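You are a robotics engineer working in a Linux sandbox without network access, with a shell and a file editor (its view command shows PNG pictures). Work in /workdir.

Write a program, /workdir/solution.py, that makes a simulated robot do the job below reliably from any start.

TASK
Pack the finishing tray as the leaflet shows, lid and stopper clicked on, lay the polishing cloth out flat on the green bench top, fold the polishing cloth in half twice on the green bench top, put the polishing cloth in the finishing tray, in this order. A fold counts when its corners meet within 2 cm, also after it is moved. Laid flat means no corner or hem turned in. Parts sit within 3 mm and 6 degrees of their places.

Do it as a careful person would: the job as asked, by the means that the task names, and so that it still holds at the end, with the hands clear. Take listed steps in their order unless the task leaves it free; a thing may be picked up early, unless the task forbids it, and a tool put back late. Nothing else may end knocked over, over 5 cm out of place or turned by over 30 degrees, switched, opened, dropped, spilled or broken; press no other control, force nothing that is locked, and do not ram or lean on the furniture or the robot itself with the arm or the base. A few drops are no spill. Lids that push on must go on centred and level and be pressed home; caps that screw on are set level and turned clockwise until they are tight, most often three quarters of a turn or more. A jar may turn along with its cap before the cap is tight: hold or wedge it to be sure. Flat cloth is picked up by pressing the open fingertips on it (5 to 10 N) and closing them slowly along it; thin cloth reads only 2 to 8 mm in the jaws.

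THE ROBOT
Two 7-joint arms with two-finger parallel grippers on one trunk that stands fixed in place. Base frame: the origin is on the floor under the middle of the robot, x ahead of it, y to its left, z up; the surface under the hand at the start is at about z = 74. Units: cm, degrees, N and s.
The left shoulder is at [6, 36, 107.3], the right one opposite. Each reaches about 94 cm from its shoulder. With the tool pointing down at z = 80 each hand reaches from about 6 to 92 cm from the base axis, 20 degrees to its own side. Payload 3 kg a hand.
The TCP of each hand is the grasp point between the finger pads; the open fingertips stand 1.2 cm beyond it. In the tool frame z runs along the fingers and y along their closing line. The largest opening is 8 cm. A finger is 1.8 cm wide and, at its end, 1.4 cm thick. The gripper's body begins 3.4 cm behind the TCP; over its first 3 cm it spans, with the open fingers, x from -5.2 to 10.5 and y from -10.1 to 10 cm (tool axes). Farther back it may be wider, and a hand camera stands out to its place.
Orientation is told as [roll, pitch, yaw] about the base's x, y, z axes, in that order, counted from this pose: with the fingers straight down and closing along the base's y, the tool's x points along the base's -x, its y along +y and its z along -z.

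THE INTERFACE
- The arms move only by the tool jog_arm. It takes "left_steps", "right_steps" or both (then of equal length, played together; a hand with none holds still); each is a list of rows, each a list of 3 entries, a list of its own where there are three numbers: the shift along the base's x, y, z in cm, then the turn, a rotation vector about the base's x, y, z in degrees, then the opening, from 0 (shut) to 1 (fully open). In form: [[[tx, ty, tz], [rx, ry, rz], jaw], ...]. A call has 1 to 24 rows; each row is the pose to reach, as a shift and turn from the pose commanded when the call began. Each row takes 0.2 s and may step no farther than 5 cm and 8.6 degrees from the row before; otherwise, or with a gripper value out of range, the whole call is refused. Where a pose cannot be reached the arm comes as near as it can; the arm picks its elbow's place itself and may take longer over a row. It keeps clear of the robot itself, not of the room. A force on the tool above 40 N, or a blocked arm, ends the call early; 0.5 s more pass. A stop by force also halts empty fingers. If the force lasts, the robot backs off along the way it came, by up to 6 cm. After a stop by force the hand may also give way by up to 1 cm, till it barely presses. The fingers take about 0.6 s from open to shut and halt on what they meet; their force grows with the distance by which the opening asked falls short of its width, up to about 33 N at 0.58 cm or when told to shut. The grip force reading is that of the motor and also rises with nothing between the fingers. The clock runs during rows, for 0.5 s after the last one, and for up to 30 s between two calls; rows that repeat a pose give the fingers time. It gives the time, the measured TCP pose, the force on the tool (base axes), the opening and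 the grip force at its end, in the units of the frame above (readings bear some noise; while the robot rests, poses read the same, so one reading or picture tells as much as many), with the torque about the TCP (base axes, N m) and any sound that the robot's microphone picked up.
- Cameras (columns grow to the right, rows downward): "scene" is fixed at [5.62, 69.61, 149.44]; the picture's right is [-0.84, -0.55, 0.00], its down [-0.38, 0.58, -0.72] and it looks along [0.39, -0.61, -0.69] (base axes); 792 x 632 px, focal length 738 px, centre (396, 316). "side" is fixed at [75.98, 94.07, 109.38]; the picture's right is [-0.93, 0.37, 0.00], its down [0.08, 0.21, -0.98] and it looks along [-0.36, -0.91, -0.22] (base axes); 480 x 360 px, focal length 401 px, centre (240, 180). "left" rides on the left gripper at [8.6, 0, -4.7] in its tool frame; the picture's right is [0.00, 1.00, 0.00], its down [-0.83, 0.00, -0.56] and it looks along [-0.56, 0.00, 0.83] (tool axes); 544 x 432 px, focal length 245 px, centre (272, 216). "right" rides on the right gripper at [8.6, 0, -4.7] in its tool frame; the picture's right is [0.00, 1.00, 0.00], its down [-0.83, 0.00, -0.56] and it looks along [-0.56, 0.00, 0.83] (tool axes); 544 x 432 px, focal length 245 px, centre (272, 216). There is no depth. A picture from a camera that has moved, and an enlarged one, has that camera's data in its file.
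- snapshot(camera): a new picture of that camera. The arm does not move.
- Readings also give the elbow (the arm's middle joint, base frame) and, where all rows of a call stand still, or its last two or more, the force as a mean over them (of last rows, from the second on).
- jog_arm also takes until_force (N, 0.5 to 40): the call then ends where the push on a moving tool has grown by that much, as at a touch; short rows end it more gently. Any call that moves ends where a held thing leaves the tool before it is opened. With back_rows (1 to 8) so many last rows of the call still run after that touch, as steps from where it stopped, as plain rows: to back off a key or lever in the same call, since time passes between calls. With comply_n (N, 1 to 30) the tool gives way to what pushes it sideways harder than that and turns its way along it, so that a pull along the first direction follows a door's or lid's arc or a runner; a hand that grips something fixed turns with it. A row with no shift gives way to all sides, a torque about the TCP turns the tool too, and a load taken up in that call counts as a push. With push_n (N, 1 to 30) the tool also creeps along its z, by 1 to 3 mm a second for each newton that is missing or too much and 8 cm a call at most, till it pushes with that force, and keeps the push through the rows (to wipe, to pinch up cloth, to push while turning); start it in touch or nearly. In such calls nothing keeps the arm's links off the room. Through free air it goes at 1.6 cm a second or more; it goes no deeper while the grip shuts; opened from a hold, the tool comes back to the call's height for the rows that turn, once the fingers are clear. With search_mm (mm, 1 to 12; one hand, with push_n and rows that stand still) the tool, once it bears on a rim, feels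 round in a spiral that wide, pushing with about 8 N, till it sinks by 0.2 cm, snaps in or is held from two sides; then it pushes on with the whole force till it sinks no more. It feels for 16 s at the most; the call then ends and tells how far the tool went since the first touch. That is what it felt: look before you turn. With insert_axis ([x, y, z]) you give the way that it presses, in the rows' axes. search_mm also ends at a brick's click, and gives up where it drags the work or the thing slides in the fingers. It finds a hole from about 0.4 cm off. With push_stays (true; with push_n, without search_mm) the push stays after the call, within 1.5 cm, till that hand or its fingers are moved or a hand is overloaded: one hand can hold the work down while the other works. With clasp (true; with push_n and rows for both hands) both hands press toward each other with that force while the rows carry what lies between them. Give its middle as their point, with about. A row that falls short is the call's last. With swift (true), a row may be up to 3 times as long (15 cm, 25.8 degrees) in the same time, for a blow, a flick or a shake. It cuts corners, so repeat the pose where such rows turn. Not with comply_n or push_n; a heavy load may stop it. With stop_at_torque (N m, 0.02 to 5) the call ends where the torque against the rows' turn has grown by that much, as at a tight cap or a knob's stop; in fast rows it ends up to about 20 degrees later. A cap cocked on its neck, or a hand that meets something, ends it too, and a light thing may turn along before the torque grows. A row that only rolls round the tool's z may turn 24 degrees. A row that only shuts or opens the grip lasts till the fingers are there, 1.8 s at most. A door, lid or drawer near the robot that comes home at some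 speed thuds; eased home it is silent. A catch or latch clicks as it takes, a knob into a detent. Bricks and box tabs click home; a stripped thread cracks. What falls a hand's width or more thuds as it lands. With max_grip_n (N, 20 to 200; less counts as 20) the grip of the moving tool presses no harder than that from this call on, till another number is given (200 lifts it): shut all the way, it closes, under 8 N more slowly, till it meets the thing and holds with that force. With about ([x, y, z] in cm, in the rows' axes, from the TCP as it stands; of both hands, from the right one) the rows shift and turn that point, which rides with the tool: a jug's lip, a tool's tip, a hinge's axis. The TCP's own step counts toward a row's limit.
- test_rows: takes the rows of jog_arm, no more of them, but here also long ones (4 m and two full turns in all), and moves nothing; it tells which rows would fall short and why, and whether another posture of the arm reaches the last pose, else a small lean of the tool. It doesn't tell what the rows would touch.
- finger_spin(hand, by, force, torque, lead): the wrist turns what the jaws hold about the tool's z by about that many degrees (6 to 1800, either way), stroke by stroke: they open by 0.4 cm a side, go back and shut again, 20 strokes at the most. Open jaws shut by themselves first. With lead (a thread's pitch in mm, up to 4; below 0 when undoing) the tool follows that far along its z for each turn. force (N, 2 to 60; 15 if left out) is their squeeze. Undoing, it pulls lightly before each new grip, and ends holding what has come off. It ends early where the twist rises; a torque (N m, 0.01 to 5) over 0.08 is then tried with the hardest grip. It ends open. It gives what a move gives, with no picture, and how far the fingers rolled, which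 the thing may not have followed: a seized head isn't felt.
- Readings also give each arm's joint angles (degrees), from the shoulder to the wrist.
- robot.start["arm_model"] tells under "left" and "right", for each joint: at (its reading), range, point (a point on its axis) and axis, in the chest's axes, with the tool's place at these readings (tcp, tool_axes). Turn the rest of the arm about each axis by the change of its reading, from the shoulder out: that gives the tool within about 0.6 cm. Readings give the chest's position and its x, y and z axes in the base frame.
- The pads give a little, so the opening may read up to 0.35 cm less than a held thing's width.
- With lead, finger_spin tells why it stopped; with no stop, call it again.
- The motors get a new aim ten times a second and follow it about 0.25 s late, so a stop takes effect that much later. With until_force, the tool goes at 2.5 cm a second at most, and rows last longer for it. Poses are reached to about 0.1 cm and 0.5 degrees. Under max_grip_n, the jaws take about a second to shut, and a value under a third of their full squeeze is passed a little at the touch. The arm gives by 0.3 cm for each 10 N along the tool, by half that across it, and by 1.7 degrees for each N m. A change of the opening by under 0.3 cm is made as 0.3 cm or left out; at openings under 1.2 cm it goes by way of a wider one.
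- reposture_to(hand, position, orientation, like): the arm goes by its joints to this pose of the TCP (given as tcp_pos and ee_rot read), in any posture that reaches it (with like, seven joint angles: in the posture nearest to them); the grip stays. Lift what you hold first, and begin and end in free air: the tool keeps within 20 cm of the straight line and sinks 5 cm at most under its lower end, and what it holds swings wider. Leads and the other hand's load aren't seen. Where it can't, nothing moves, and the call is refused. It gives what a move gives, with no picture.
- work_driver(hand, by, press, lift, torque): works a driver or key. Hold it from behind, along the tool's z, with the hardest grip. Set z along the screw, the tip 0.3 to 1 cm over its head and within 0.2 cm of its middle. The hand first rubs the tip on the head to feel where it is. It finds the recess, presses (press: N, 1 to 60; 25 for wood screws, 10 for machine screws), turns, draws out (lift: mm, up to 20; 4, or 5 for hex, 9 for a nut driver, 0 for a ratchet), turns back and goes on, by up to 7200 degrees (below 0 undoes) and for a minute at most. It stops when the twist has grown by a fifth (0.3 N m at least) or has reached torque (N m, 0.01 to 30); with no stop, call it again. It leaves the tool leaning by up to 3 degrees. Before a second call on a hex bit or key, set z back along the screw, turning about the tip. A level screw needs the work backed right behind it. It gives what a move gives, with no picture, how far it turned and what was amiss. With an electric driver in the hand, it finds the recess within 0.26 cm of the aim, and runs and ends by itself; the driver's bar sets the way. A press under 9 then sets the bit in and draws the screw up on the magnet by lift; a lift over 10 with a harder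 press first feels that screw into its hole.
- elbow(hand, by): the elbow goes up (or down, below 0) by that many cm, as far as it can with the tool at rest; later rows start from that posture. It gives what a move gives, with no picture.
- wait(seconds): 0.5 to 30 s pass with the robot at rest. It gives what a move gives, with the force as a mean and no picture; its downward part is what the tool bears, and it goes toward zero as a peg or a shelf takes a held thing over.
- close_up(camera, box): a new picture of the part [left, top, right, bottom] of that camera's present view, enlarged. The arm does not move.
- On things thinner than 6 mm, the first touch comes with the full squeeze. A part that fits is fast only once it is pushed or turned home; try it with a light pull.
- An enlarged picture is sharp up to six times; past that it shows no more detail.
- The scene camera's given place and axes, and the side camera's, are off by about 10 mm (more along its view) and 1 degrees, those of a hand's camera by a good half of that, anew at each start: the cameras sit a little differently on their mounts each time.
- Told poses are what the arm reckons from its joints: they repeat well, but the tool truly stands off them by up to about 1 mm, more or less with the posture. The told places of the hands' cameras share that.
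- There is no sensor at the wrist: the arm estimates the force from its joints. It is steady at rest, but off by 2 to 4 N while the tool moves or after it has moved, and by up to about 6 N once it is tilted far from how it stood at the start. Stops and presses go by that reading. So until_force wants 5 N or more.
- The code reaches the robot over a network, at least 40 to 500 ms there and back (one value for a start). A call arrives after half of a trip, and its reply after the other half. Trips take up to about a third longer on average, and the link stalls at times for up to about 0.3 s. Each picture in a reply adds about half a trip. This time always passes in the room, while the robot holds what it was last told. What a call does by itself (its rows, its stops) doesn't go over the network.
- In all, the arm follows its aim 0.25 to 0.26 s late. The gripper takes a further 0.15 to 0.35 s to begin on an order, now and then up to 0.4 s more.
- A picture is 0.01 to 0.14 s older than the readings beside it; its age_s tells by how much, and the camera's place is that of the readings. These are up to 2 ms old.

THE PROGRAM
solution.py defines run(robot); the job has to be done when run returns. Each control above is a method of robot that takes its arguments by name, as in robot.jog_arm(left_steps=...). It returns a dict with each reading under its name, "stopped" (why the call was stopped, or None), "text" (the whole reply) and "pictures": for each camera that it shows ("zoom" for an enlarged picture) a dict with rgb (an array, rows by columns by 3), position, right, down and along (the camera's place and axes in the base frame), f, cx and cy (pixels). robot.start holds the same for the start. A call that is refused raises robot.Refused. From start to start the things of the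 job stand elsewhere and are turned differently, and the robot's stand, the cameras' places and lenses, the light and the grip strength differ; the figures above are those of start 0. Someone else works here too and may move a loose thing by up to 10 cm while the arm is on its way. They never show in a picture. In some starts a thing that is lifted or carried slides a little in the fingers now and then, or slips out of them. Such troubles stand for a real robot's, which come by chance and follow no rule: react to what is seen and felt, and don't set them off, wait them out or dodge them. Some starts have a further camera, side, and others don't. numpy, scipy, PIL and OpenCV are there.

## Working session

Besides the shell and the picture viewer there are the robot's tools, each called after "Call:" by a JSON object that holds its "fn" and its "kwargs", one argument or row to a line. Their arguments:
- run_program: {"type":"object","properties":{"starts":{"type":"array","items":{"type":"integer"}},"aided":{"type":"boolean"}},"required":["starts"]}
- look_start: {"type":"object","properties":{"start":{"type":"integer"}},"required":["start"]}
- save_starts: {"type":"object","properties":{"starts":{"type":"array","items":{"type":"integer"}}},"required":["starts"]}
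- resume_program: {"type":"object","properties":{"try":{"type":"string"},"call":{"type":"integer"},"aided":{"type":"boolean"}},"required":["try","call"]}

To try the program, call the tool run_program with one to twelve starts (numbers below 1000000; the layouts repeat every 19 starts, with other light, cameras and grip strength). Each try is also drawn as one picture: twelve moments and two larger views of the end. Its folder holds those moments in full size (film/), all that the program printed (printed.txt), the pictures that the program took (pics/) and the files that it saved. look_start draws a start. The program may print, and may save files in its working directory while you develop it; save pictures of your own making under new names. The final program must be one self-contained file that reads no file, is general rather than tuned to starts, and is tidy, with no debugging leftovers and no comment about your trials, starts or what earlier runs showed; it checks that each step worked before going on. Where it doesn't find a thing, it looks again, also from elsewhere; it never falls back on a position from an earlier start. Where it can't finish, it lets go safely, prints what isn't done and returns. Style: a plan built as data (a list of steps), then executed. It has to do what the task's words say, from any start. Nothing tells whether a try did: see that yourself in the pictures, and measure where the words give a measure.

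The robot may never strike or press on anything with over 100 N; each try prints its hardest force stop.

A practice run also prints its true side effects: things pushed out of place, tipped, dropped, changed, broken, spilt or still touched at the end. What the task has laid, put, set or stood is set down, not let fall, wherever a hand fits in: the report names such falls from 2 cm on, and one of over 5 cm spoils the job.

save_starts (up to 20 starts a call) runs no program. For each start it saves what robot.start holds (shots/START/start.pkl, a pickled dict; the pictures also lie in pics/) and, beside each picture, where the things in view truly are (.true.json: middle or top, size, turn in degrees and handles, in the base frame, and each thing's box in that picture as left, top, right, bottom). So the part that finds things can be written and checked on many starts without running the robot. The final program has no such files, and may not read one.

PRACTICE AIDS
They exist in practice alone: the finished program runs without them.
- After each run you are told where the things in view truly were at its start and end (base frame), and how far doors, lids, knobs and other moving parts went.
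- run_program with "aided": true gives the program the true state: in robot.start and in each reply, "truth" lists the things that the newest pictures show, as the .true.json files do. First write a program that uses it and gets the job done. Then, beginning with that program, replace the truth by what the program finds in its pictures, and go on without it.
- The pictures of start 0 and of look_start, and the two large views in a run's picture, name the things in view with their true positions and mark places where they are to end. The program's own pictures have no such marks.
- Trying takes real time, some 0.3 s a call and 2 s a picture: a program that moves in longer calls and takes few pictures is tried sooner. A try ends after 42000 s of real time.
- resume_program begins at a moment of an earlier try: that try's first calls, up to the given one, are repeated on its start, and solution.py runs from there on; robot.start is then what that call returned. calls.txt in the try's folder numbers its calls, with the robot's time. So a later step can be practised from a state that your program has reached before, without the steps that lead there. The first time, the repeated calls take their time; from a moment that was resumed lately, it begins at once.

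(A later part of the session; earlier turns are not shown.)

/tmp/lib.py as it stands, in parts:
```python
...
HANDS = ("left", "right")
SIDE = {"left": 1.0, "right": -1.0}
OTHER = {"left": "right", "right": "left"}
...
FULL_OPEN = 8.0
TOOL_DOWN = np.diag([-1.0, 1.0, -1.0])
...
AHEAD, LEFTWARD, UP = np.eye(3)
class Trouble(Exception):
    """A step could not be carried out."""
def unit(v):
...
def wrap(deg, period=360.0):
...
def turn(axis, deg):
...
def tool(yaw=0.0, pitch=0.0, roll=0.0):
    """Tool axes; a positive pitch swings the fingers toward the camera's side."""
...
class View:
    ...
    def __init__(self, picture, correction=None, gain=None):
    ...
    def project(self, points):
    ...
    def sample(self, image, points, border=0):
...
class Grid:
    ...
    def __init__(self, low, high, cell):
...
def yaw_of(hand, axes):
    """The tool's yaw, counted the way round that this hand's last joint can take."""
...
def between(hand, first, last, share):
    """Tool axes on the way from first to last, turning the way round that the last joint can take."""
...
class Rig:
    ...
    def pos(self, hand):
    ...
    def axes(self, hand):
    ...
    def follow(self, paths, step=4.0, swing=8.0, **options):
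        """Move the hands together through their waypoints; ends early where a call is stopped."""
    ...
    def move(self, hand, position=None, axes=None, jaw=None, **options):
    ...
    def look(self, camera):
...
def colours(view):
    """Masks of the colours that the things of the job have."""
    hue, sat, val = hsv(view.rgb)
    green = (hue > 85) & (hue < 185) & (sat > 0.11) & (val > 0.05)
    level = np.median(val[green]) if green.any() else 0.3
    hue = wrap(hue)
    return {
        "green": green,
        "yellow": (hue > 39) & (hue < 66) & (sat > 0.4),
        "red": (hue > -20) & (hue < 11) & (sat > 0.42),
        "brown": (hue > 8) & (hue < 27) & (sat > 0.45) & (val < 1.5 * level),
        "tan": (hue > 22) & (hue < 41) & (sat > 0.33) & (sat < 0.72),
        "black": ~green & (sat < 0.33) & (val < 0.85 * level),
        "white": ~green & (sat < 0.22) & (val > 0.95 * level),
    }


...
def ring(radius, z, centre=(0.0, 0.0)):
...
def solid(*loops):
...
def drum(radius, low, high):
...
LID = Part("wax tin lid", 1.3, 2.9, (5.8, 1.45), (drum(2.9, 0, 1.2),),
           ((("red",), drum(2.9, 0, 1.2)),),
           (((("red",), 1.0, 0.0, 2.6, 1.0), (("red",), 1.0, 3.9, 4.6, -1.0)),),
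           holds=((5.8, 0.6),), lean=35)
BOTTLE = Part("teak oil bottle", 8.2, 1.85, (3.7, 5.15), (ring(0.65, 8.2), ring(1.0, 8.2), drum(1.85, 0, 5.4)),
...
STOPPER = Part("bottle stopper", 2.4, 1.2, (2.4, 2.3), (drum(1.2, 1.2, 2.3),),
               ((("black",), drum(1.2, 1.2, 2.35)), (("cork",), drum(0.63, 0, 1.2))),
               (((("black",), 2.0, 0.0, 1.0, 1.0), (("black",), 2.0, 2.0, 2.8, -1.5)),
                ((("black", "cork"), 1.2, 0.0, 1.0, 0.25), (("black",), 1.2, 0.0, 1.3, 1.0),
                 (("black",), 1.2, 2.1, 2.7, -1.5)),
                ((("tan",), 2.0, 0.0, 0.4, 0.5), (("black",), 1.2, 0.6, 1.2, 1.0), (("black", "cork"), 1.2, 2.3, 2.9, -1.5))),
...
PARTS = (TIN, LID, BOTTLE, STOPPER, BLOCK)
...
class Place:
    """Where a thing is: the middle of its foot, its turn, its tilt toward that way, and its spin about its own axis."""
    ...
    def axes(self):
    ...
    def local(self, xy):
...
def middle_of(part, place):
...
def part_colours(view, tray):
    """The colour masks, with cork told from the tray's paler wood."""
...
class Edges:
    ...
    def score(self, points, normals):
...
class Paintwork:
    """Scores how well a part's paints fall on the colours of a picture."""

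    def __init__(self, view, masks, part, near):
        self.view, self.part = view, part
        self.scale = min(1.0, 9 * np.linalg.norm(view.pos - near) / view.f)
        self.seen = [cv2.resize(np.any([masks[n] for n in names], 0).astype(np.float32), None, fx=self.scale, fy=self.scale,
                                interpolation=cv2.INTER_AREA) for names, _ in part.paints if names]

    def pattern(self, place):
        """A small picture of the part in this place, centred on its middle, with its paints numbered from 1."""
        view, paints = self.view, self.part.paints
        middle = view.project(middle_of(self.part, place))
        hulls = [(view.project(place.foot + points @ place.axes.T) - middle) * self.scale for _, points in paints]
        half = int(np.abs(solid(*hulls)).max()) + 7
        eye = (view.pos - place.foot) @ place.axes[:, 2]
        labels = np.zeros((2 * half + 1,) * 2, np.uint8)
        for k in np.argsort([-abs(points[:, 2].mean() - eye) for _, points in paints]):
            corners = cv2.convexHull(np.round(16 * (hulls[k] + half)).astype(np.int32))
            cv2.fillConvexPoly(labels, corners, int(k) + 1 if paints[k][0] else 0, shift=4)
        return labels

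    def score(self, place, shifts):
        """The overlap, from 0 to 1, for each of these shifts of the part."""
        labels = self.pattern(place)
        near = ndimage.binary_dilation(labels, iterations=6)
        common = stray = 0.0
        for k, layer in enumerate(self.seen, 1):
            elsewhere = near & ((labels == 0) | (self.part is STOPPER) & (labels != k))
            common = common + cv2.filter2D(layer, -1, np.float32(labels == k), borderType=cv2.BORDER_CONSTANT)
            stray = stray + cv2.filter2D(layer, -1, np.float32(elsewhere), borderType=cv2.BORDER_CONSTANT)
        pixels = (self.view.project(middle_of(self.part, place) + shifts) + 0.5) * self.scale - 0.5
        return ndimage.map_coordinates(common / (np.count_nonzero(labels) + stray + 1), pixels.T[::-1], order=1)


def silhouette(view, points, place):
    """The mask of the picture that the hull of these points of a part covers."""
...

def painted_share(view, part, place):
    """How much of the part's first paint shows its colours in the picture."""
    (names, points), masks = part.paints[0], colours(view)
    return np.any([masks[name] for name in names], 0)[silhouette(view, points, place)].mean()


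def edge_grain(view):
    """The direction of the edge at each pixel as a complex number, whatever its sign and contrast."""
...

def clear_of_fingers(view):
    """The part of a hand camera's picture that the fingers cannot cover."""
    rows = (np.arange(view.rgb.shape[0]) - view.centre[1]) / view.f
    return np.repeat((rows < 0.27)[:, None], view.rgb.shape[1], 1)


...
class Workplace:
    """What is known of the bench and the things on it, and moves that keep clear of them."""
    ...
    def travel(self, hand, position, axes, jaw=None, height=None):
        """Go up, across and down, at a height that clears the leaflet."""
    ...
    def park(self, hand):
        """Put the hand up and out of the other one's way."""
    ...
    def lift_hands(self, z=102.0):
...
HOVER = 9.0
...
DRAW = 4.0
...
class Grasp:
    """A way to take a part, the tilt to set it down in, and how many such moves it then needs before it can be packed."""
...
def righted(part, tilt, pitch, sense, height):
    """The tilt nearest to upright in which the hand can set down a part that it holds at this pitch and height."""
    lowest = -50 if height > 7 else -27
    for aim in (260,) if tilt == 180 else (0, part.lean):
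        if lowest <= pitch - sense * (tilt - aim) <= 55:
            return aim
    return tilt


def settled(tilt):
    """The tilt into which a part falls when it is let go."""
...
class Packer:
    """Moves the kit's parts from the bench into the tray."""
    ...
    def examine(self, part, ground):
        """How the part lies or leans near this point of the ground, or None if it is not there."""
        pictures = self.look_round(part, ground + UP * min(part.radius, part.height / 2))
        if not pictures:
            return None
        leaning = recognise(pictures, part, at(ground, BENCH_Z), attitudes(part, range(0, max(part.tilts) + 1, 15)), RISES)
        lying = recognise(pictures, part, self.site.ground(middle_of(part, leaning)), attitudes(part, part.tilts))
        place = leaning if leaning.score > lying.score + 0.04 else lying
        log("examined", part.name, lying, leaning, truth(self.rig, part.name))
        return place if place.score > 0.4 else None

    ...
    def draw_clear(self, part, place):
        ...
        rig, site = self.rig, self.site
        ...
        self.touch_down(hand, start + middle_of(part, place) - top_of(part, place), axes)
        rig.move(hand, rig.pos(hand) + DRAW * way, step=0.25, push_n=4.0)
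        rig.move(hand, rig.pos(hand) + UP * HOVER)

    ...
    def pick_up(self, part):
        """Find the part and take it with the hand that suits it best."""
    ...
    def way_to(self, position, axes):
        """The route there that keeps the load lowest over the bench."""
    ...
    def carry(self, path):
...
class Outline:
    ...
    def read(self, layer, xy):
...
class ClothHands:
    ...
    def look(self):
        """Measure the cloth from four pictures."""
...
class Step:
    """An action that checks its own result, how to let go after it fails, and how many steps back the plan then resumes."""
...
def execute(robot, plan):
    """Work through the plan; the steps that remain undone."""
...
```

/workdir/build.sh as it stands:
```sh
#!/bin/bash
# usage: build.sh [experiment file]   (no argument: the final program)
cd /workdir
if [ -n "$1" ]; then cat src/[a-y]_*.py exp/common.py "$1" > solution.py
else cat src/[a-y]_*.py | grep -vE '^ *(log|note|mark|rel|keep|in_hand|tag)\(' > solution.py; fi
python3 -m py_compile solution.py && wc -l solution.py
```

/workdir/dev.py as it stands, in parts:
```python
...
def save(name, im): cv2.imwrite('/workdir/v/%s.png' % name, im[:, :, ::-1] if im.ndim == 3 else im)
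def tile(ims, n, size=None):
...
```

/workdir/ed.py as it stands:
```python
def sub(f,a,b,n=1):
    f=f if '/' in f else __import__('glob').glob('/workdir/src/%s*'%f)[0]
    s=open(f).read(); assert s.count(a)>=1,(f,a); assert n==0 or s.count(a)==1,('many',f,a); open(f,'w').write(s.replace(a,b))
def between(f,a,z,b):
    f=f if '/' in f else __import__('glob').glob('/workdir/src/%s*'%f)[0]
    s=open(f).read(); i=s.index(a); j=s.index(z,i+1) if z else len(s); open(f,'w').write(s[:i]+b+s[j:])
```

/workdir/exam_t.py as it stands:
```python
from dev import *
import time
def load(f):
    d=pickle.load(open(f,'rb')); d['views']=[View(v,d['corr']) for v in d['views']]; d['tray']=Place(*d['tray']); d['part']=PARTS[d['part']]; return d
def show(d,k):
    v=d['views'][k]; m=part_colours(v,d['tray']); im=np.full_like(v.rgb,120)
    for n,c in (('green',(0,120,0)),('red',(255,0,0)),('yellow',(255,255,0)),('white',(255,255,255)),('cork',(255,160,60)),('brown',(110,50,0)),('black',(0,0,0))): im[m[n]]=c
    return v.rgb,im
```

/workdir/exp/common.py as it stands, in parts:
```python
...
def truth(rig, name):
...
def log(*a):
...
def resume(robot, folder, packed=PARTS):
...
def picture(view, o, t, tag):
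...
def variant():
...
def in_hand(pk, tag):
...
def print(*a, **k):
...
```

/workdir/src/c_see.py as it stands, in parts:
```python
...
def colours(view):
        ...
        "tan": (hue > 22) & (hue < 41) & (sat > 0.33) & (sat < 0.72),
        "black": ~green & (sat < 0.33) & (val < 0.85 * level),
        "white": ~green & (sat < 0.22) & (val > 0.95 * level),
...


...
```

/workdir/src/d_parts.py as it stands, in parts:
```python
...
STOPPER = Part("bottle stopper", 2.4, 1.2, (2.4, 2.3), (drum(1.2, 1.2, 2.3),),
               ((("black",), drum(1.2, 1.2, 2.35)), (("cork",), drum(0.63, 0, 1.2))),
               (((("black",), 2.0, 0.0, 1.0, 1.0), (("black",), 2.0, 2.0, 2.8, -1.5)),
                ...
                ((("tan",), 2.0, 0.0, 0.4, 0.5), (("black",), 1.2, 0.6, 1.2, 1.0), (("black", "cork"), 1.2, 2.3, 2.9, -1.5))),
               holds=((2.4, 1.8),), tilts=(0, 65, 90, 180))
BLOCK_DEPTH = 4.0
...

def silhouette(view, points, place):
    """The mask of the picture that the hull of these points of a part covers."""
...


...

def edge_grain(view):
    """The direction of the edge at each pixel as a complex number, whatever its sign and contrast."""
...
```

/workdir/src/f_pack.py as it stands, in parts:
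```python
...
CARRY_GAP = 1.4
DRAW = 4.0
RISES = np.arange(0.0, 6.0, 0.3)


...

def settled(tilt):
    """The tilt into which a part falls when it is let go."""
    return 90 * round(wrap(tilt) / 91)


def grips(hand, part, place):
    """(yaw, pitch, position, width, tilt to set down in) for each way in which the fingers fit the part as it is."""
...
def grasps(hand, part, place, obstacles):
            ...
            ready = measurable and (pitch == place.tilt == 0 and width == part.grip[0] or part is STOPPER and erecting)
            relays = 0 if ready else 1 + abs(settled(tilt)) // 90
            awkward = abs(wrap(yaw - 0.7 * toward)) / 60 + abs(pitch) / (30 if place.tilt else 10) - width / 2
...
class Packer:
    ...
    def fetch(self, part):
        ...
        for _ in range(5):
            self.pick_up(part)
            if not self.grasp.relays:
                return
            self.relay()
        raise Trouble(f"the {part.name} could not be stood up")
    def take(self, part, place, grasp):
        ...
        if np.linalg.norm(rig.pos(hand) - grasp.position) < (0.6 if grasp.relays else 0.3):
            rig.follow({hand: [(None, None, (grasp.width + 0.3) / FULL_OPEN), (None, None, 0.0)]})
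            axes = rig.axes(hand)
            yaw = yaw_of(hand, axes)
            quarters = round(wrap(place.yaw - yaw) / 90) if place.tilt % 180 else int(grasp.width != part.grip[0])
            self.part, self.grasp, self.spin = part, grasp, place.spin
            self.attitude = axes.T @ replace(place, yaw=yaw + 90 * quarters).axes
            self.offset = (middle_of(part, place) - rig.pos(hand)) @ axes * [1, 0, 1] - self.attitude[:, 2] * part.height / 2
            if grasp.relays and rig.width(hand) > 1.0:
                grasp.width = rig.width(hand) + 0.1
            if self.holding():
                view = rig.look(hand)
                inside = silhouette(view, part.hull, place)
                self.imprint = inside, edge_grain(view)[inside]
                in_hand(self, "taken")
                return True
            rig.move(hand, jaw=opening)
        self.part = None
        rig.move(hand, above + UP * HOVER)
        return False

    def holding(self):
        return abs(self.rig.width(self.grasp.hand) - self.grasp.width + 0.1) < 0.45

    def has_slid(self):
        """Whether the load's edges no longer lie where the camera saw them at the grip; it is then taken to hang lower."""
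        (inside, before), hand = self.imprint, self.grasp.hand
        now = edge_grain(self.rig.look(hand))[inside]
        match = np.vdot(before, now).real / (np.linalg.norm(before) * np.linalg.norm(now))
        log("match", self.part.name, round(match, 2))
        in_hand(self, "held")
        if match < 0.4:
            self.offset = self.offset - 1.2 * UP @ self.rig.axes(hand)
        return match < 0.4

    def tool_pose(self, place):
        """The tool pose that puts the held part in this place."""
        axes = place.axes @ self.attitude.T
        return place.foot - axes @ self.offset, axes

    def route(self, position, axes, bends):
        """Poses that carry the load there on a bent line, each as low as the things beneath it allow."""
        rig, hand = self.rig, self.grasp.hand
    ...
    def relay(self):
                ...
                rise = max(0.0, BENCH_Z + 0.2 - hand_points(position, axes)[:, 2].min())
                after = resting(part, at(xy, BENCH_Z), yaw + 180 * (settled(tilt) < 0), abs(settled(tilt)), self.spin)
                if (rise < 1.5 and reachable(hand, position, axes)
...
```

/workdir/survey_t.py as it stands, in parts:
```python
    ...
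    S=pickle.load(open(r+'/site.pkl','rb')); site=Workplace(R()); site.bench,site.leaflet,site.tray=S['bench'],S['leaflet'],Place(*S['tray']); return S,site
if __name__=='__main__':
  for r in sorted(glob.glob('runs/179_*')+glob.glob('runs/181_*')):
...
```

View /workdir/v/a.png

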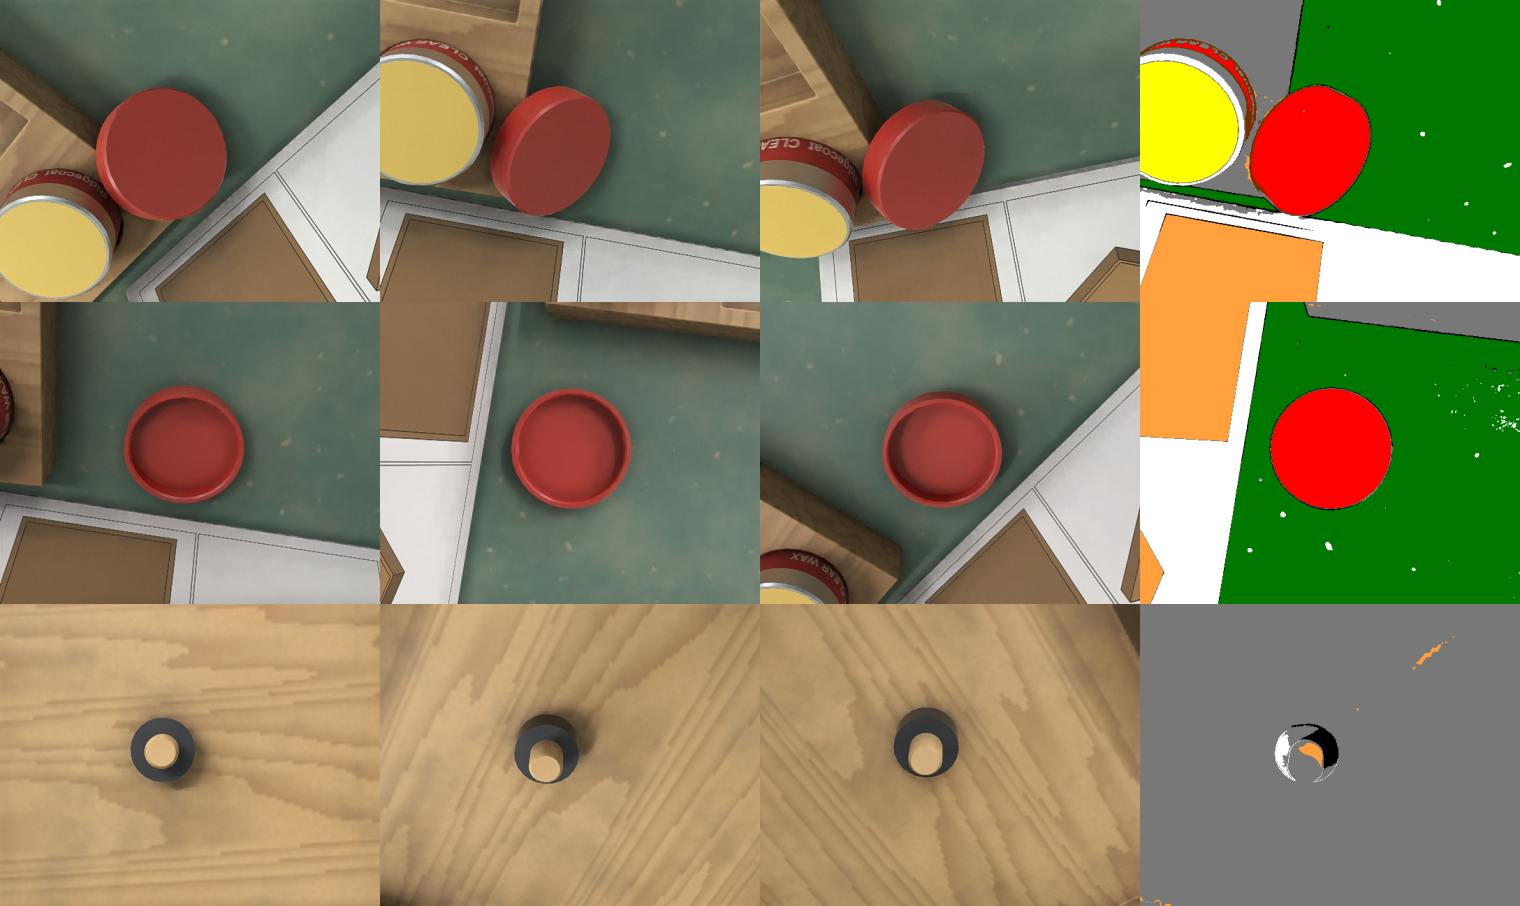

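```bash
cd /workdir && grep -B9 -A2 -m1 "^#781" runs/182_start22/log.txt | cut -c1-210
cat > /tmp/e.py <<'E'
from ed import *
sub('c_','if green.any() else 0.3','if green.mean() > 0.05 else 0.6 * np.median(val)')
sub('d_','''def painted_share(view, part, place):
    """How much of the part's first paint shows its colours in the picture."""
    (names, points), masks = part.paints[0], colours(view)
''','''def painted_share(view, part, place):
    """How much of the part's first paint shows its colours in the picture."""
    (names, points), masks = part.paints[0], colours(view)
    masks["cork"] = masks["tan"]
''')
sub('d_','holds=((5.8, 0.6),), lean=35)','holds=((5.8, 0.6),), tilts=(0, 90, 180), lean=35)')
between('d_','''    def __init__(self, view, masks, part, near):''','    def pattern','''    def __init__(self, view, masks, part, near):
        self.view, self.part = view, part
        self.scale = min(1.0, 9 * np.linalg.norm(view.pos - near) / view.f)
        self.seen = [self.shrink(np.any([masks[n] for n in names], 0)) for names, _ in part.paints if names]
        self.credited = list(self.seen)
        if part is STOPPER:
            self.credited[1] = np.maximum(self.seen[1], 0.75 * self.shrink(masks["tan"]))

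    def shrink(self, mask):
        return cv2.resize(np.float32(mask), None, fx=self.scale, fy=self.scale, interpolation=cv2.INTER_AREA)

''')
sub('d_','for k, layer in enumerate(self.seen, 1):','for k, (seen, credited) in enumerate(zip(self.seen, self.credited), 1):')
sub('d_','cv2.filter2D(layer, -1, np.float32(labels == k)','cv2.filter2D(credited, -1, np.float32(labels == k)')
sub('d_','cv2.filter2D(layer, -1, np.float32(elsewhere)','cv2.filter2D(seen, -1, np.float32(elsewhere)')
sub('d_','def clear_of_fingers','''def right_way_up(views, place):
    """The lid's place, turned over if need be: its top looks even, and its hollow side has a dark ring."""
    middle, evidence = middle_of(LID, place), 0.0
    for view in views:
        facing = unit(view.pos - middle) @ place.axes[:, 2]
        inner, outer = (view.sample(view.rgb[..., 0], middle + ring(radius, 0.6 * np.sign(facing)) @ place.axes.T)
                        for radius in (1.0, 2.45))
        evidence += facing * (np.percentile(outer, 25) / max(np.median(inner), 1) - 0.83)
        log("facing", round(facing, 2), round(np.percentile(outer, 25) / max(np.median(inner), 1), 2))
    return place if evidence > 0 else Place(2 * middle - place.foot, place.yaw + 180, 180 - place.tilt, score=place.score)


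def clear_of_fingers''')
sub('f_','''        log("examined"''','''        if part is LID:
            place = right_way_up([picture.view for picture in pictures], place)
        log("examined"''')
sub('f_','part.name, lying, leaning, truth','part.name, place, "%.2f %.2f" % (lying.score, leaning.score), truth')
sub('f_','''    lowest = -50 if height > 7 else -27
    for aim in (260,) if tilt == 180 else (0, part.lean):
        if lowest <= pitch - sense * (tilt - aim) <= 55:
            return aim
    return tilt
''','''    if tilt == 180:
        return 248 + 10 * part.radius if pitch < -20 else tilt
    lowest = -50 if height > 7 else -27
    return next((aim for aim in (0, part.lean) if lowest <= pitch - sense * (tilt - aim) <= 55), tilt)
''')
sub('f_','step=0.25, push_n=4.0','step=0.1, push_n=9.0')
E
PYTHONPATH=. python3 /tmp/e.py
cat >> dev.py <<'E'
import lib as _lib
_lib.log=lambda *a: None
E
cat > exam_r.py <<'E'
from exam_t import *
import lib
class R: pass
def redo(d):
    site=Workplace(R()); site.tray=d['tray']; pk=Packer(site); part=d['part']
    pk.look_round=lambda part,middle: [Paintwork(v,part_colours(v,site.tray),part,middle) for v in d['views']]
    return pk.examine(part,d['ground'])
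if __name__=='__main__':
  last=None
  for f in sorted(glob.glob('runs/%s/exam_*.pkl'%sys.argv[1])):
    d=load(f); t=d['truth']; part=d['part']; key=(part,tuple(np.round(np.array(t['centre'])/2)),tuple(np.round(d['ground']/3)))
    if key==last or sys.argv[2] not in part.name: continue
    last=key; real=np.linalg.norm(d['ground'][:2]-t['centre'][:2])<4
    if not real and len(sys.argv)<4: continue
    L=[]; lib.log=lambda *a: L.append(a); t0=time.time(); redo(d); p=L[-1][2]
    print(f[5:-4].replace('exam_','').replace('_start',' '),part.name[-7:],'' if real else 'FALSE','err',(middle_of(part,p)-t['centre']).round(1),'t',p.tilt,t['tilt'],L[-1][3],[a[1:] for a in L[:-1]] and [(float(a[1]),float(a[2])) for a in L[:-1]] or '')
E
python3 exam_r.py '182*' lid; python3 exam_r.py '182*' stopper
```

```text
#773  t=1590 (4s) r [57.39, -37.64, 87.28] [0, 0, 0] w7.98 F[-0.2, 0.1, 0.6] e-12  
measured teak oil bottle 0.86 P([ 57.61 -37.7   76.45] y178 t90 s0 0.37) {'centre': [53.5, -37.6, 76.4], 'yaw': -92.0, 'tilt': 90, 'foot_top_z': [74.1, 78.7]}
take teak oil bottle right -2 [ 0.  0. -1.] 3.7 90 2 4.2
#775  t=1592 (1s) r [54.17, -37.54, 80.95] [0, 0, -2] w5.68 F[0.3, 0.0, 2.2] e-13  
again 0.38 [-0.1  0.   0. ] 0.81
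#777  t=1595 (1s) r [54.26, -37.56, 77.03] [0, 0, -3] w5.68 F[1.2, 0.9, 1.3] e-14  
#778  t=1597 (1s) r [54.26, -37.55, 77.04] [0, 0, -3] w3.38 F[1.3, 0.9, 1.1] e-14  
inhand taken teak oil bottle [0.01 0.01 0.05] tilt 90 w 3.38
#780  t=1602 (5s) r [50.81, -20.61, 80.62] [0, 0, 79] w3.38 F[0.5, 0.2, -0.4] e-8  
#781  t=1606 (4s) r [48.46, -7.79, 78.72] [-1, 0, 140] w0.00 F[-1.6, -1.1, 14.4] e-5 stopped in row 15 (right hand): the force on the tool passed its limit at 4 
TROUBLE pack the teak oil bottle the teak oil bottle left the fingers
DONE let goTraceback (most recent call last):
  File "/workdir/exam_r.py", line 15, in <module>
    L=[]; lib.log=lambda *a: L.append(a); t0=time.time(); redo(d); p=L[-1][2]
                                                          ~~~~^^^
  File "/workdir/exam_r.py", line 7, in redo
    return pk.examine(part,d['ground'])
           ~~~~~~~~~~^^^^^^^^^^^^^^^^^^
  File "/tmp/lib.py", line 1160, in examine
    log("examined", part.name, place, "%.2f %.2f" % (lying.score, leaning.score), truth(self.rig, part.name))
                                                                                  ^^^^^
NameError: name 'truth' is not defined
Traceback (most recent call last):
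  File "/workdir/exam_r.py", line 15, in <module>
    L=[]; lib.log=lambda *a: L.append(a); t0=time.time(); redo(d); p=L[-1][2]
                                                          ~~~~^^^
  File "/workdir/exam_r.py", line 7, in redo
    return pk.examine(part,d['ground'])
           ~~~~~~~~~~^^^^^^^^^^^^^^^^^^
  File "/tmp/lib.py", line 1160, in examine
    log("examined", part.name, place, "%.2f %.2f" % (lying.score, leaning.score), truth(self.rig, part.name))
                                                                                  ^^^^^
NameError: name 'truth' is not defined
```

```bash
cd /workdir && echo '_lib.truth=lambda *a: None' >> dev.py; python3 exam_r.py '182*' lid; python3 exam_r.py '182*' stopper
```

```text
182 22/03 tin lid  err [-0.2  0.1  0.2] t 45 40 0.80 0.91 [(0.89, 0.99), (0.6, 1.0), (0.68, 0.97)]
182 27/02 tin lid  err [ 0.1  0.  -0.2] t 180 180 0.95 0.94 [(-0.92, 0.58), (-1.0, 0.5), (-0.91, 0.53)]
182 27/03 tin lid  err [-0.  0. -0.] t 180 180 0.95 0.95 [(1.0, 0.55), (0.91, 0.57), (0.91, 0.63)]
182 22/34 stopper  err [ 0.1 -0.  -0.1] t 180 180 0.64 0.64 
182 22/35 stopper  err [-0.1 -0.   0. ] t 90 90 0.68 0.67 
182 22/36 stopper  err [ 0.1 -0.   0.1] t 65 60 0.77 0.76 
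182 22/37 stopper  err [-0.1 -0.   0.1] t 65 60 0.65 0.64 
182 22/38 stopper  err [ 0.   0.1 -0.1] t 180 180 0.64 0.65 
182 22/48 stopper  err [-0.   0.1 -0.1] t 180 180 0.64 0.65 
182 22/57 stopper  err [-0.1  0.1  0.1] t 65 60 0.63 0.61 
182 27/05 stopper  err [ 0.   0.1 -0.1] t 180 180 0.67 0.66 
182 27/06 stopper  err [ 0.  -0.   0.1] t 65 60 0.62 0.61 
182 27/07 stopper  err [0.  0.1 0.1] t 65 60 0.66 0.65 
182 27/08 stopper  err [0.  0.1 0.1] t 65 61 0.59 0.58 
182 27/09 stopper  err [0. 0. 0.] t 0 0 0.80 0.79 
```

```bash
cd /workdir && cat > t.py <<'E'
from exam_r import *
D=[load('runs/182_start%s.pkl'%s.replace('/','/exam_')) for s in '22/34 22/35 22/36 22/37 22/38 22/57 27/05 27/06 27/07 27/08 27/09'.split()]
P=[redo(d) for d in D]; PW=[[Paintwork(v,part_colours(v,d['tray']),STOPPER,d['ground']) for v in d['views']] for d in D]
sp=np.arange(-.3,.31,.05); sh=np.stack(np.meshgrid(sp,sp,sp),-1).reshape(-1,3)
def f(x):
    object.__setattr__(STOPPER,'paints',((("black",),drum(x[0],x[1],2.4)),(("cork",),solid(ring(x[2],x[5]),ring(x[3],x[1])))))
    return [np.mean([w.score(replace(p,tilt=x[4] if p.tilt==65 else p.tilt),sh) for w in pw],0).max() for p,pw in zip(P,PW)]
x0=[1.2,1.25,.63,.63,65,0.05]; print(np.round(f(x0),2))
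r=optimize.minimize(lambda x:-np.mean(f(x)),x0,method='Nelder-Mead',options=dict(maxfev=150,initial_simplex=np.array([x0]+list(x0+np.diag([-.1,.3,-.1,.1,-5,.1])))))
print(r.x,np.round(f(r.x),2))
save('a',tile([np.vstack([im[136:296,192:352] for im in show(d,k)]) for d,k in zip([D[1],D[2],D[3],D[4],D[7],D[9],D[10]],[0,1,1,1,1,1,1])],7))
E
python3 t.py
```

```text
[0.68 0.68 0.78 0.66 0.68 0.62 0.71 0.63 0.67 0.6  0.81]
[ 1.08  1.34  0.52  0.55 61.39  0.21] [0.79 0.79 0.86 0.74 0.76 0.72 0.78 0.71 0.74 0.68 0.89]
```

View /workdir/v/a.png

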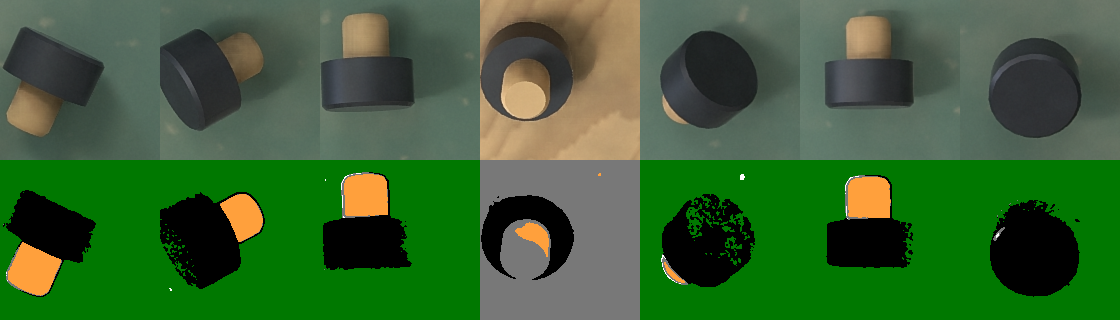

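```bash
cd /workdir && cat > /tmp/e.py <<'E'
from ed import *
sub('c_','"black": ~green & (sat < 0.33) & (val < 0.85 * level),','"black": (sat < np.where(green, 0.2, 0.33)) & (val < np.where(green, 0.6, 0.85) * level),')
sub('d_','tilts=(0, 65, 90, 180)','tilts=(0, 60, 90, 180)')
sub('d_','(("cork",), drum(0.63, 0, 1.2))','(("cork",), solid(ring(0.48, 0), drum(0.62, 0.25, 1.2)))')
E
PYTHONPATH=. python3 /tmp/e.py; grep -c '"black"' src/[ghi]_*; python3 exam_r.py '182*' stopper | cut -c5-; python3 survey_t.py | awk '{printf "%s %s; ", $11, $12}'; ./build.sh exp/k1.py
```

```text
src/g_sheet.py:0
src/h_cloth.py:0
src/i_fold.py:0
22/34 stopper  err [ 0.1 -0.  -0.1] t 180 180 0.71 0.71 
22/35 stopper  err [-0.1  0.   0. ] t 90 90 0.80 0.79 
22/36 stopper  err [ 0.1 -0.   0. ] t 60 60 0.83 0.83 
22/37 stopper  err [-0.1 -0.1  0. ] t 60 60 0.81 0.82 
22/38 stopper  err [-0.   0.1 -0.1] t 180 180 0.67 0.66 
22/48 stopper  err [-0.   0.1 -0.1] t 180 180 0.66 0.65 
22/57 stopper  err [-0.1  0.   0. ] t 60 60 0.83 0.83 
27/05 stopper  err [ 0.1  0.1 -0.1] t 180 180 0.74 0.74 
27/06 stopper  err [0. 0. 0.] t 60 60 0.81 0.80 
27/07 stopper  err [0. 0. 0.] t 60 60 0.82 0.81 
27/08 stopper  err [0.1 0.1 0. ] t 60 61 0.81 0.81 
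27/09 stopper  err [0.1 0.  0. ] t 0 0 0.88 0.88 
0.1 0.91; 0.1 0.88; 0.0 0.89; 0.1 0.92; 0.2 0.89; 0.1 0.89; 0.1 0.88; 0.1 0.95; 0.2 0.91; 0.2 0.92; 0.1 0.92; 0.1 0.87; 0.2 0.91; 0.2 0.91; 2628 solution.py
```

```bash
cd /workdir && cat > exp/r1.py <<'E'
def run(robot):
    folder, k = eval(open("/workdir/cases.txt").read())[variant()]
    rig, site, pk = resume(robot, folder, PARTS[:k]); p = PARTS[k]; pk.tried.add(p)
    try:
        left = execute(robot, [Step("pack", partial(pk.pack, p), pk.put_aside, 2)]); t = truth(rig, p.name)
        log("RESULT", p.name, "FAIL" if left else "ok", rig.n, site.tray.local(t["centre"]).round(1), "z %.1f" % (t["centre"][2] - 74), "tilt", t["tilt"])
        site.lift_hands()
    except Exception as e:
        log("FAILED", traceback.format_exc())
E
sed -i 's/for _ in range(9):\n            if part not/&/' src/f_pack.py; echo '[("182_start22",1),("182_start27",1)]' > cases.txt; echo 0 > variant.txt; ./build.sh exp/r1.py
```

```text
2592 solution.py
```

Call:
{"fn": "resume_program", "kwargs": {
  "try": "182_start22",
  "call": 165,
  "aided": true
}}

```text
start 22: the program ran to its end; ended at 622 s after 141 calls; force stops 0; side effects: none; picture: runs/183_start22/film.png
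truly, at the start (base frame, cm): wax tin middle [41.2, 6.1, 76.0], turned 160.0 degrees; teak oil bottle middle [45.6, 40.6, 78.1], turned 82.0 degrees; cork rubbing block middle [51.9, 17.8, 75.8], turned -124.0 degrees; wax tin lid middle [42.4, 29.3, 74.6], turned 56.0 degrees; bottle stopper middle [53.4, 28.2, 75.2], turned 14.0 degrees; polishing cloth middle [76.8, 24.9, 76.0], its own corners [[70.1, 29.3, 74.1], [67.7, 19.9, 74.3], [84.4, 24.3, 74.2], [84.1, 32.9, 74.7]], 23% lying open; green bench top top [63.5, -5.0, 74.0], turned -90.0 degrees; finishing tray top [48.5, -38.0, 74.6], turned -90.0 degrees; leaflet middle [79.2, -12.7, 87.3], turned -92.0 degrees
truly, at the end (base frame, cm): wax tin middle [63.1, -30.4, 77.2], turned -118.0 degrees; teak oil bottle middle [45.6, 40.6, 78.1], turned 82.0 degrees; cork rubbing block middle [51.9, 17.8, 75.8], turned -124.0 degrees; wax tin lid middle [50.3, -4.4, 74.7], turned -120.0 degrees; bottle stopper middle [53.4, 28.2, 75.2], turned 14.0 degrees; polishing cloth middle [76.8, 24.9, 76.0], its own corners [[70.1, 29.3, 74.1], [67.7, 19.9, 74.3], [84.4, 24.3, 74.2], [84.1, 32.9, 74.7]], 23% lying open; green bench top top [63.5, -5.0, 74.0], turned -90.0 degrees; finishing tray top [48.5, -38.0, 74.6], turned -90.0 degrees; leaflet middle [79.2, -12.7, 87.3], turned -92.0 degrees; lid middle [51.0, 92.5, 115.8], turned 0.0 degrees; water bottle middle [51.0, 92.5, 105.4], turned 0.0 degrees; box of wood screws middle [34.0, 92.5, 97.4], turned 0.0 degrees; finishing tray middle [52.0, -38.0, 75.4], turned -90.0 degrees
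```

Call:
{"fn": "resume_program", "kwargs": {
  "try": "182_start27",
  "call": 120,
  "aided": true
}}

```text
start 27: the program ran to its end; ended at 980 s after 302 calls; force stops 0; side effects: none; picture: runs/184_start27/film.png
truly, at the start (base frame, cm): wax tin middle [36.8, -3.3, 76.0], turned -159.0 degrees; teak oil bottle middle [38.7, 8.9, 78.1], turned -121.0 degrees; cork rubbing block middle [46.9, 9.8, 75.8], turned 96.0 degrees; wax tin lid middle [31.6, 19.7, 74.6], turned -105.0 degrees; bottle stopper middle [47.7, 16.9, 75.2], turned -2.0 degrees; polishing cloth middle [68.0, 18.8, 75.9], its own corners [[63.3, 26.2, 74.1], [57.4, 18.8, 75.1], [77.2, 16.1, 74.1], [75.6, 26.0, 74.1]], 25% lying open; green bench top top [58.5, -15.0, 74.0], turned -90.0 degrees; finishing tray top [43.5, -48.0, 74.6], turned -90.0 degrees; leaflet middle [74.7, -19.3, 87.3], turned -93.0 degrees; finishing tray middle [47.0, -48.0, 75.4], turned -90.0 degrees
truly, at the end (base frame, cm): wax tin middle [58.2, -40.5, 77.2], turned 135.0 degrees; teak oil bottle middle [38.7, 8.9, 78.1], turned -121.0 degrees; cork rubbing block middle [46.9, 9.8, 75.8], turned 96.0 degrees; wax tin lid middle [51.2, -4.8, 74.7], turned 172.0 degrees; bottle stopper middle [47.7, 16.9, 75.2], turned -2.0 degrees; polishing cloth middle [68.0, 18.8, 75.9], its own corners [[63.3, 26.2, 74.1], [57.4, 18.8, 75.1], [77.2, 16.1, 74.1], [75.6, 26.0, 74.1]], 25% lying open; green bench top top [58.5, -15.0, 74.0], turned -90.0 degrees; finishing tray top [43.5, -48.0, 74.6], turned -90.0 degrees; leaflet middle [74.7, -19.3, 87.3], turned -93.0 degrees; finishing tray middle [47.0, -48.0, 75.4], turned -90.0 degrees
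```

```bash
cd /workdir; cat > st.sh <<'E'
#!/bin/bash
# story of packing: st.sh run [from pattern] [max lines]
sed -n "/${2:-.}/,\$p" /workdir/runs/$1*/log.txt | grep -E "^(examined|take|DRAW|TROUBLE|RESULT|FAILED|DROP)|limit at" | sed -E "s/, .foot_top.*//; s/'yaw': [-0-9.]+, //; s/[{}']//g; s/(wax tin lid|wax tin|teak oil bottle|bottle stopper|cork rubbing block) ?//g; s/P\(\[[^]]*\]//; s/centre: //; s/ +/ /g" | cut -c1-130 | head -${3:-30}
E
chmod +x st.sh; ./st.sh 183; ./st.sh 184
```

```text
examined y90 t45 s0 0.91) 0.80 0.91 [64.6, -24.9, 76.3], tilt: 40
DRAW y90 t45 s0 0.91) [-0.26 0.97 0. ] right 1.0
examined y180 t180 s0 0.95) 0.95 0.95 [64.9, -19.2, 74.6], tilt: 180
take left -33 [ 0.35 -0.23 -0.91] 5.8 277.0 2 6.4
TROUBLE pack the left the fingers
examined y0 t180 s0 0.95) 0.95 0.93 [52.3, -2.4, 74.7], tilt: 180
take right 26 [ 0.38 0.19 -0.91] 5.8 277.0 2 3.9
examined y180 t180 s0 0.95) 0.95 0.95 [52.0, -3.0, 74.7], tilt: 180
take right 26 [ 0.38 0.18 -0.91] 5.8 277.0 2 3.9
examined y0 t180 s0 0.95) 0.95 0.94 [52.1, -2.8, 74.7], tilt: 180
take right 26 [ 0.38 0.18 -0.91] 5.8 277.0 2 3.9
TROUBLE pack the left the fingers
RESULT FAIL 140 [-1.6 33.6] z 0.7 tilt 180
examined y0 t180 s0 0.95) 0.95 0.94 [60.0, -30.1, 74.7], tilt: 180
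take right -34 [ 0.35 -0.24 -0.91] 5.8 277.0 2 8.5
examined y0 t180 s0 0.95) 0.95 0.94 [51.1, -4.3, 74.7], tilt: 180
take right 25 [ 0.38 0.18 -0.91] 5.8 277.0 2 3.9
examined y180 t180 s0 0.95) 0.95 0.95 [51.9, -4.4, 74.7], tilt: 180
take right 25 [ 0.38 0.18 -0.91] 5.8 277.0 2 3.9
examined y0 t180 s0 0.95) 0.95 0.96 [56.9, 3.5, 74.7], tilt: 180
take right 78 [ 0.09 0.41 -0.91] 5.8 277.0 2 5.9
examined y0 t180 s0 0.95) 0.95 0.96 [51.6, -4.3, 74.7], tilt: 180
take left -31 [ 0.36 -0.22 -0.91] 5.8 277.0 2 4.0
examined y180 t180 s0 0.95) 0.95 0.95 [51.7, -4.6, 74.7], tilt: 180
take left -32 [ 0.36 -0.22 -0.91] 5.8 277.0 2 4.0
TROUBLE pack the could not be stood up
examined y0 t180 s0 0.96) 0.96 0.94 [51.6, -4.2, 74.7], tilt: 180
take left -31 [ 0.36 -0.22 -0.91] 5.8 277.0 2 4.0
examined y0 t180 s0 0.96) 0.96 0.94 [51.6, -4.5, 74.7], tilt: 180
take left -32 [ 0.36 -0.22 -0.91] 5.8 277.0 2 4.0
examined y180 t180 s0 0.95) 0.95 0.95 [52.0, -4.4, 74.7], tilt: 180
take left -31 [ 0.36 -0.22 -0.91] 5.8 277.0 2 4.0
examined y0 t180 s0 0.95) 0.95 0.94 [51.2, -4.2, 74.7], tilt: 180
take left -32 [ 0.36 -0.22 -0.91] 5.8 277.0 2 4.0
examined y0 t180 s0 0.95) 0.95 0.94 [51.9, -4.1, 74.7], tilt: 180
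take left -31 [ 0.36 -0.22 -0.91] 5.8 277.0 2 4.0
TROUBLE pack the could not be stood up
RESULT FAIL 301 [ 4.2 43.2] z 0.7 tilt 180
```

```bash
cd /workdir && grep -A7 "^DRAW" runs/183*/log.txt | cut -c1-130; grep -A12 -m1 "^take" runs/184*/log.txt | tail -7| cut -c1-170; python3 - <<'E'
import cv2
im=cv2.imread('/workdir/start0/pics/000_side.png'); cv2.imwrite('/workdir/v/a.png',cv2.resize(im[60:230,200:430],None,fx=3,fy=3,interpolation=cv2.INTER_CUBIC))
E
```

```text
DRAW wax tin lid P([ 64.36 -25.3   76.05] y90 t45 s0 0.91) [-0.26  0.97  0.  ] right 1.0
#21  t=358 (3s) r [64.27, -24.58, 89.14] [0, 0, 0] w0.00 F[0.1, -0.4, 1.2] e14  
#22  t=359 (1s) r [64.2, -24.5, 83.1] [0, 0, 0] w0.00 F[0.0, -1.2, 2.5] e15  
#23  t=363 (3s) r [64.35, -24.52, 79.07] [0, 0, 0] w0.00 F[0.9, 0.7, 3.0] e16 stopped in row 16 (right hand): TOUCH was asked; the
#24  t=368 (5s) r [63.82, -22.61, 77.51] [0, 0, 0] w0.00 F[0.5, -0.9, 5.5] e16  
#25  t=373 (4s) r [63.4, -20.79, 76.31] [0, 0, 0] w0.00 F[1.1, -0.1, 9.0] e16  
#26  t=374 (1s) r [63.27, -20.75, 85.03] [0, 0, 0] w0.00 F[0.4, -0.2, 0.5] e17  
#27  t=376 (1s) l [38.0, 57.97, 116.06] [0, 0, 0] w8.00 F[0.5, 0.6, 0.0] e8 r [63.24, -20.64, 102.12] [0, 0, 0] w0.00 F[0.9, 0.2, 
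#28  t=316 (8s) r [52.96, -17.97, 78.94] [0, 25, 86] w5.68 F[-1.3, -3.8, 1.1] e12  
#29  t=321 (7s) r [46.15, -6.36, 79.69] [0, 72, -160] w5.68 F[-1.2, 4.5, 0.8] e10  
#30  t=323 (2s) r [46.18, -6.41, 78.32] [0, 72, -160] w5.68 F[-1.4, 3.6, 0.7] e10  
#31  t=324 (1s) r [46.22, -6.4, 78.26] [0, 72, -160] w7.16 F[-1.4, 5.5, 0.0] e10  
#32  t=326 (1s) r [46.15, -6.51, 87.27] [0, 72, -160] w7.16 F[-0.9, 4.2, -1.7] e5  
#33  t=328 (1s) l [38.1, 58.01, 115.95] [0, 0, 0] w8.00 F[-1.2, 0.3, -0.5] e11 r [46.16, -6.49, 102.02] [0, 72, -160] w7.16 F[-0.8, 3.7, 1.6] e-4  
#34  t=333 (3s) l [44.99, 42.56, 113.92] [0, -2, 0] w8.00 F[1.0, -1.2, -2.9] e5 r [49.11, -16.7, 107.01] [0, 33, 100] w7.77 F[-2.7, -2.1, 0.3] e-1  
```

View /workdir/v/a.png

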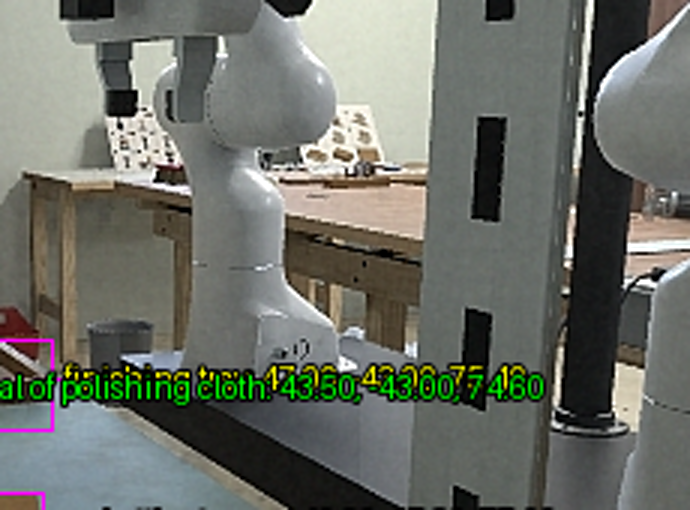

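```bash
cd /workdir && cat > /tmp/e.py <<'E'
from ed import *
sub('f_','''    if tilt == 180:
        return 248 + 10 * part.radius if pitch < -20 else tilt
''','')
sub('f_','''def settled(tilt):
    """The tilt into which a part falls when it is let go."""
    return 90 * round(wrap(tilt) / 91)


''','')
sub('f_','relays = 0 if ready else 1 + abs(settled(tilt)) // 90','relays = 0 if ready else 1 + (hand == "right" if tilt == 180 else round(tilt / 91))')
sub('f_','yaw + 180 * (settled(tilt) < 0), abs(settled(tilt)), self.spin)','yaw, 90 * round(tilt / 91), self.spin)')
between('d_','def silhouette','def edge_grain','''def silhouette(view, points):
    """The mask of the picture that the hull of these points covers."""
    inside = np.zeros(view.rgb.shape[:2], np.uint8)
    cv2.fillConvexPoly(inside, cv2.convexHull(view.project(points).astype(np.int32)), 1)
    return inside > 0


def painted_share(view, part, place):
    """How much of the part's first paint shows its colours in the picture."""
    (names, points), masks = part.paints[0], colours(view)
    masks["cork"] = masks["tan"]
    return np.any([masks[name] for name in names], 0)[silhouette(view, place.foot + points @ place.axes.T)].mean()


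''')
between('f_','''            rig.follow({hand: [(None, None, (grasp.width + 0.3)''','    def holding','''            axes = rig.axes(hand)
            yaw = yaw_of(hand, axes)
            quarters = round(wrap(place.yaw - yaw) / 90) if place.tilt % 180 else int(grasp.width != part.grip[0])
            self.spin = place.spin
            if self.close_on(part, grasp, middle_of(part, place), replace(place, yaw=yaw + 90 * quarters).axes):
                return True
            rig.move(hand, jaw=opening)
        rig.move(hand, above + UP * HOVER)
        return False

    def close_on(self, part, grasp, middle, part_axes):
        """Shut the fingers on the part and note how it sits in them; whether they hold it."""
        rig, hand = self.rig, grasp.hand
        rig.follow({hand: [(None, None, (grasp.width + 0.3) / FULL_OPEN), (None, None, 0.0)]})
        width, position, axes = rig.width(hand) + 0.1, rig.pos(hand), rig.axes(hand)
        if width < 1.0 or abs(width - grasp.width) > 0.45 and not grasp.relays:
            return False
        self.part, self.grasp, self.attitude = part, replace(grasp, width=width), axes.T @ part_axes
        self.offset = (middle - position) @ axes * [1, 0, 1] - self.attitude[:, 2] * part.height / 2
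        view = rig.look(hand)
        inside = silhouette(view, position + (self.offset + part.hull @ self.attitude.T) @ axes.T)
        self.imprint = inside, edge_grain(view)[inside]
        in_hand(self, "taken")
        return True

    def turn_over(self):
        """Pass a part that is held upside down to the other hand, which takes it from its top."""
        rig, site, part, held = self.rig, self.site, self.part, self.grasp
        giver, taker = held.hand, OTHER[held.hand]
        inward = {h: turn(AHEAD, -90 * SIDE[h]) @ turn(UP, 45) for h in HANDS}
        offered, axes = inward[giver] @ turn(UP, -yaw_of(giver, held.axes)) @ held.axes, inward[taker] @ tool()
        width, height = part.grip
        grasp = Grasp(0.0, taker, MEETING - height * axes[:, 2], axes, width, 0, int(taker == "left"))
        self.carry(self.way_to(MEETING - offered @ self.offset, offered))
        site.travel(taker, grasp.position - HOVER * axes[:, 2], axes, jaw=min(1.0, (width + 2.0) / FULL_OPEN))
        rig.move(taker, grasp.position, axes, step=0.5, until_force=9.0)
        passed = (np.linalg.norm(rig.pos(taker) - grasp.position) < 0.4
                  and self.close_on(part, grasp, MEETING - part.height / 2 * axes[:, 2], axes @ TOOL_DOWN))
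        empty = giver if passed else taker
        rig.move(empty, jaw=1.0)
        rig.move(empty, rig.pos(empty) - 12 * rig.axes(empty)[:, 2])
        site.park(empty)
        if not passed:
            raise Trouble(f"the {part.name} could not be turned over")

''')
sub('f_','''            self.pick_up(part)
            if not self.grasp.relays:''','''            self.pick_up(part)
            if self.grasp.tilt == 180:
                self.turn_over()
            if not self.grasp.relays:''')
sub('f_','DRAW = 4.0\n','DRAW = 4.0\nMEETING = np.array([44.0, 0.0, 95.0])\n')
E
PYTHONPATH=. python3 /tmp/e.py; grep -n "silhouette(" src/*.py | cut -c1-60; grep -E "^DROP|^RESULT" runs/182_start27/log.txt | tr '\n' ';'; echo '[("182_start27",1),("182_start27",3)]' > cases.txt; echo 0 > variant.txt; sed -i 's/pk.put_aside, 2)/pk.put_aside, 1)/' exp/r1.py; ./build.sh exp/r1.py
```

```text
src/d_parts.py:246:def silhouette(view, points):
src/d_parts.py:257:    return np.any([masks[name] for name i
src/f_pack.py:284:        inside = silhouette(view, position
DROP wax tin #51;RESULT wax tin ok 69 [11.1  7.5] z 3.2 tilt 0;DROP wax tin lid #120;RESULT wax tin lid FAIL 140 [ 0.3 42.1] z 0.7 tilt 180;DROP teak oil bottle #259;RESULT teak oil bottle ok 58 [11.1 -0.3] z 5.3 tilt 0;DROP bottle stopper #318;RESULT bottle stopper ok 166 [11.1 -0.4] z 9.4 tilt 0;2613 solution.py
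```

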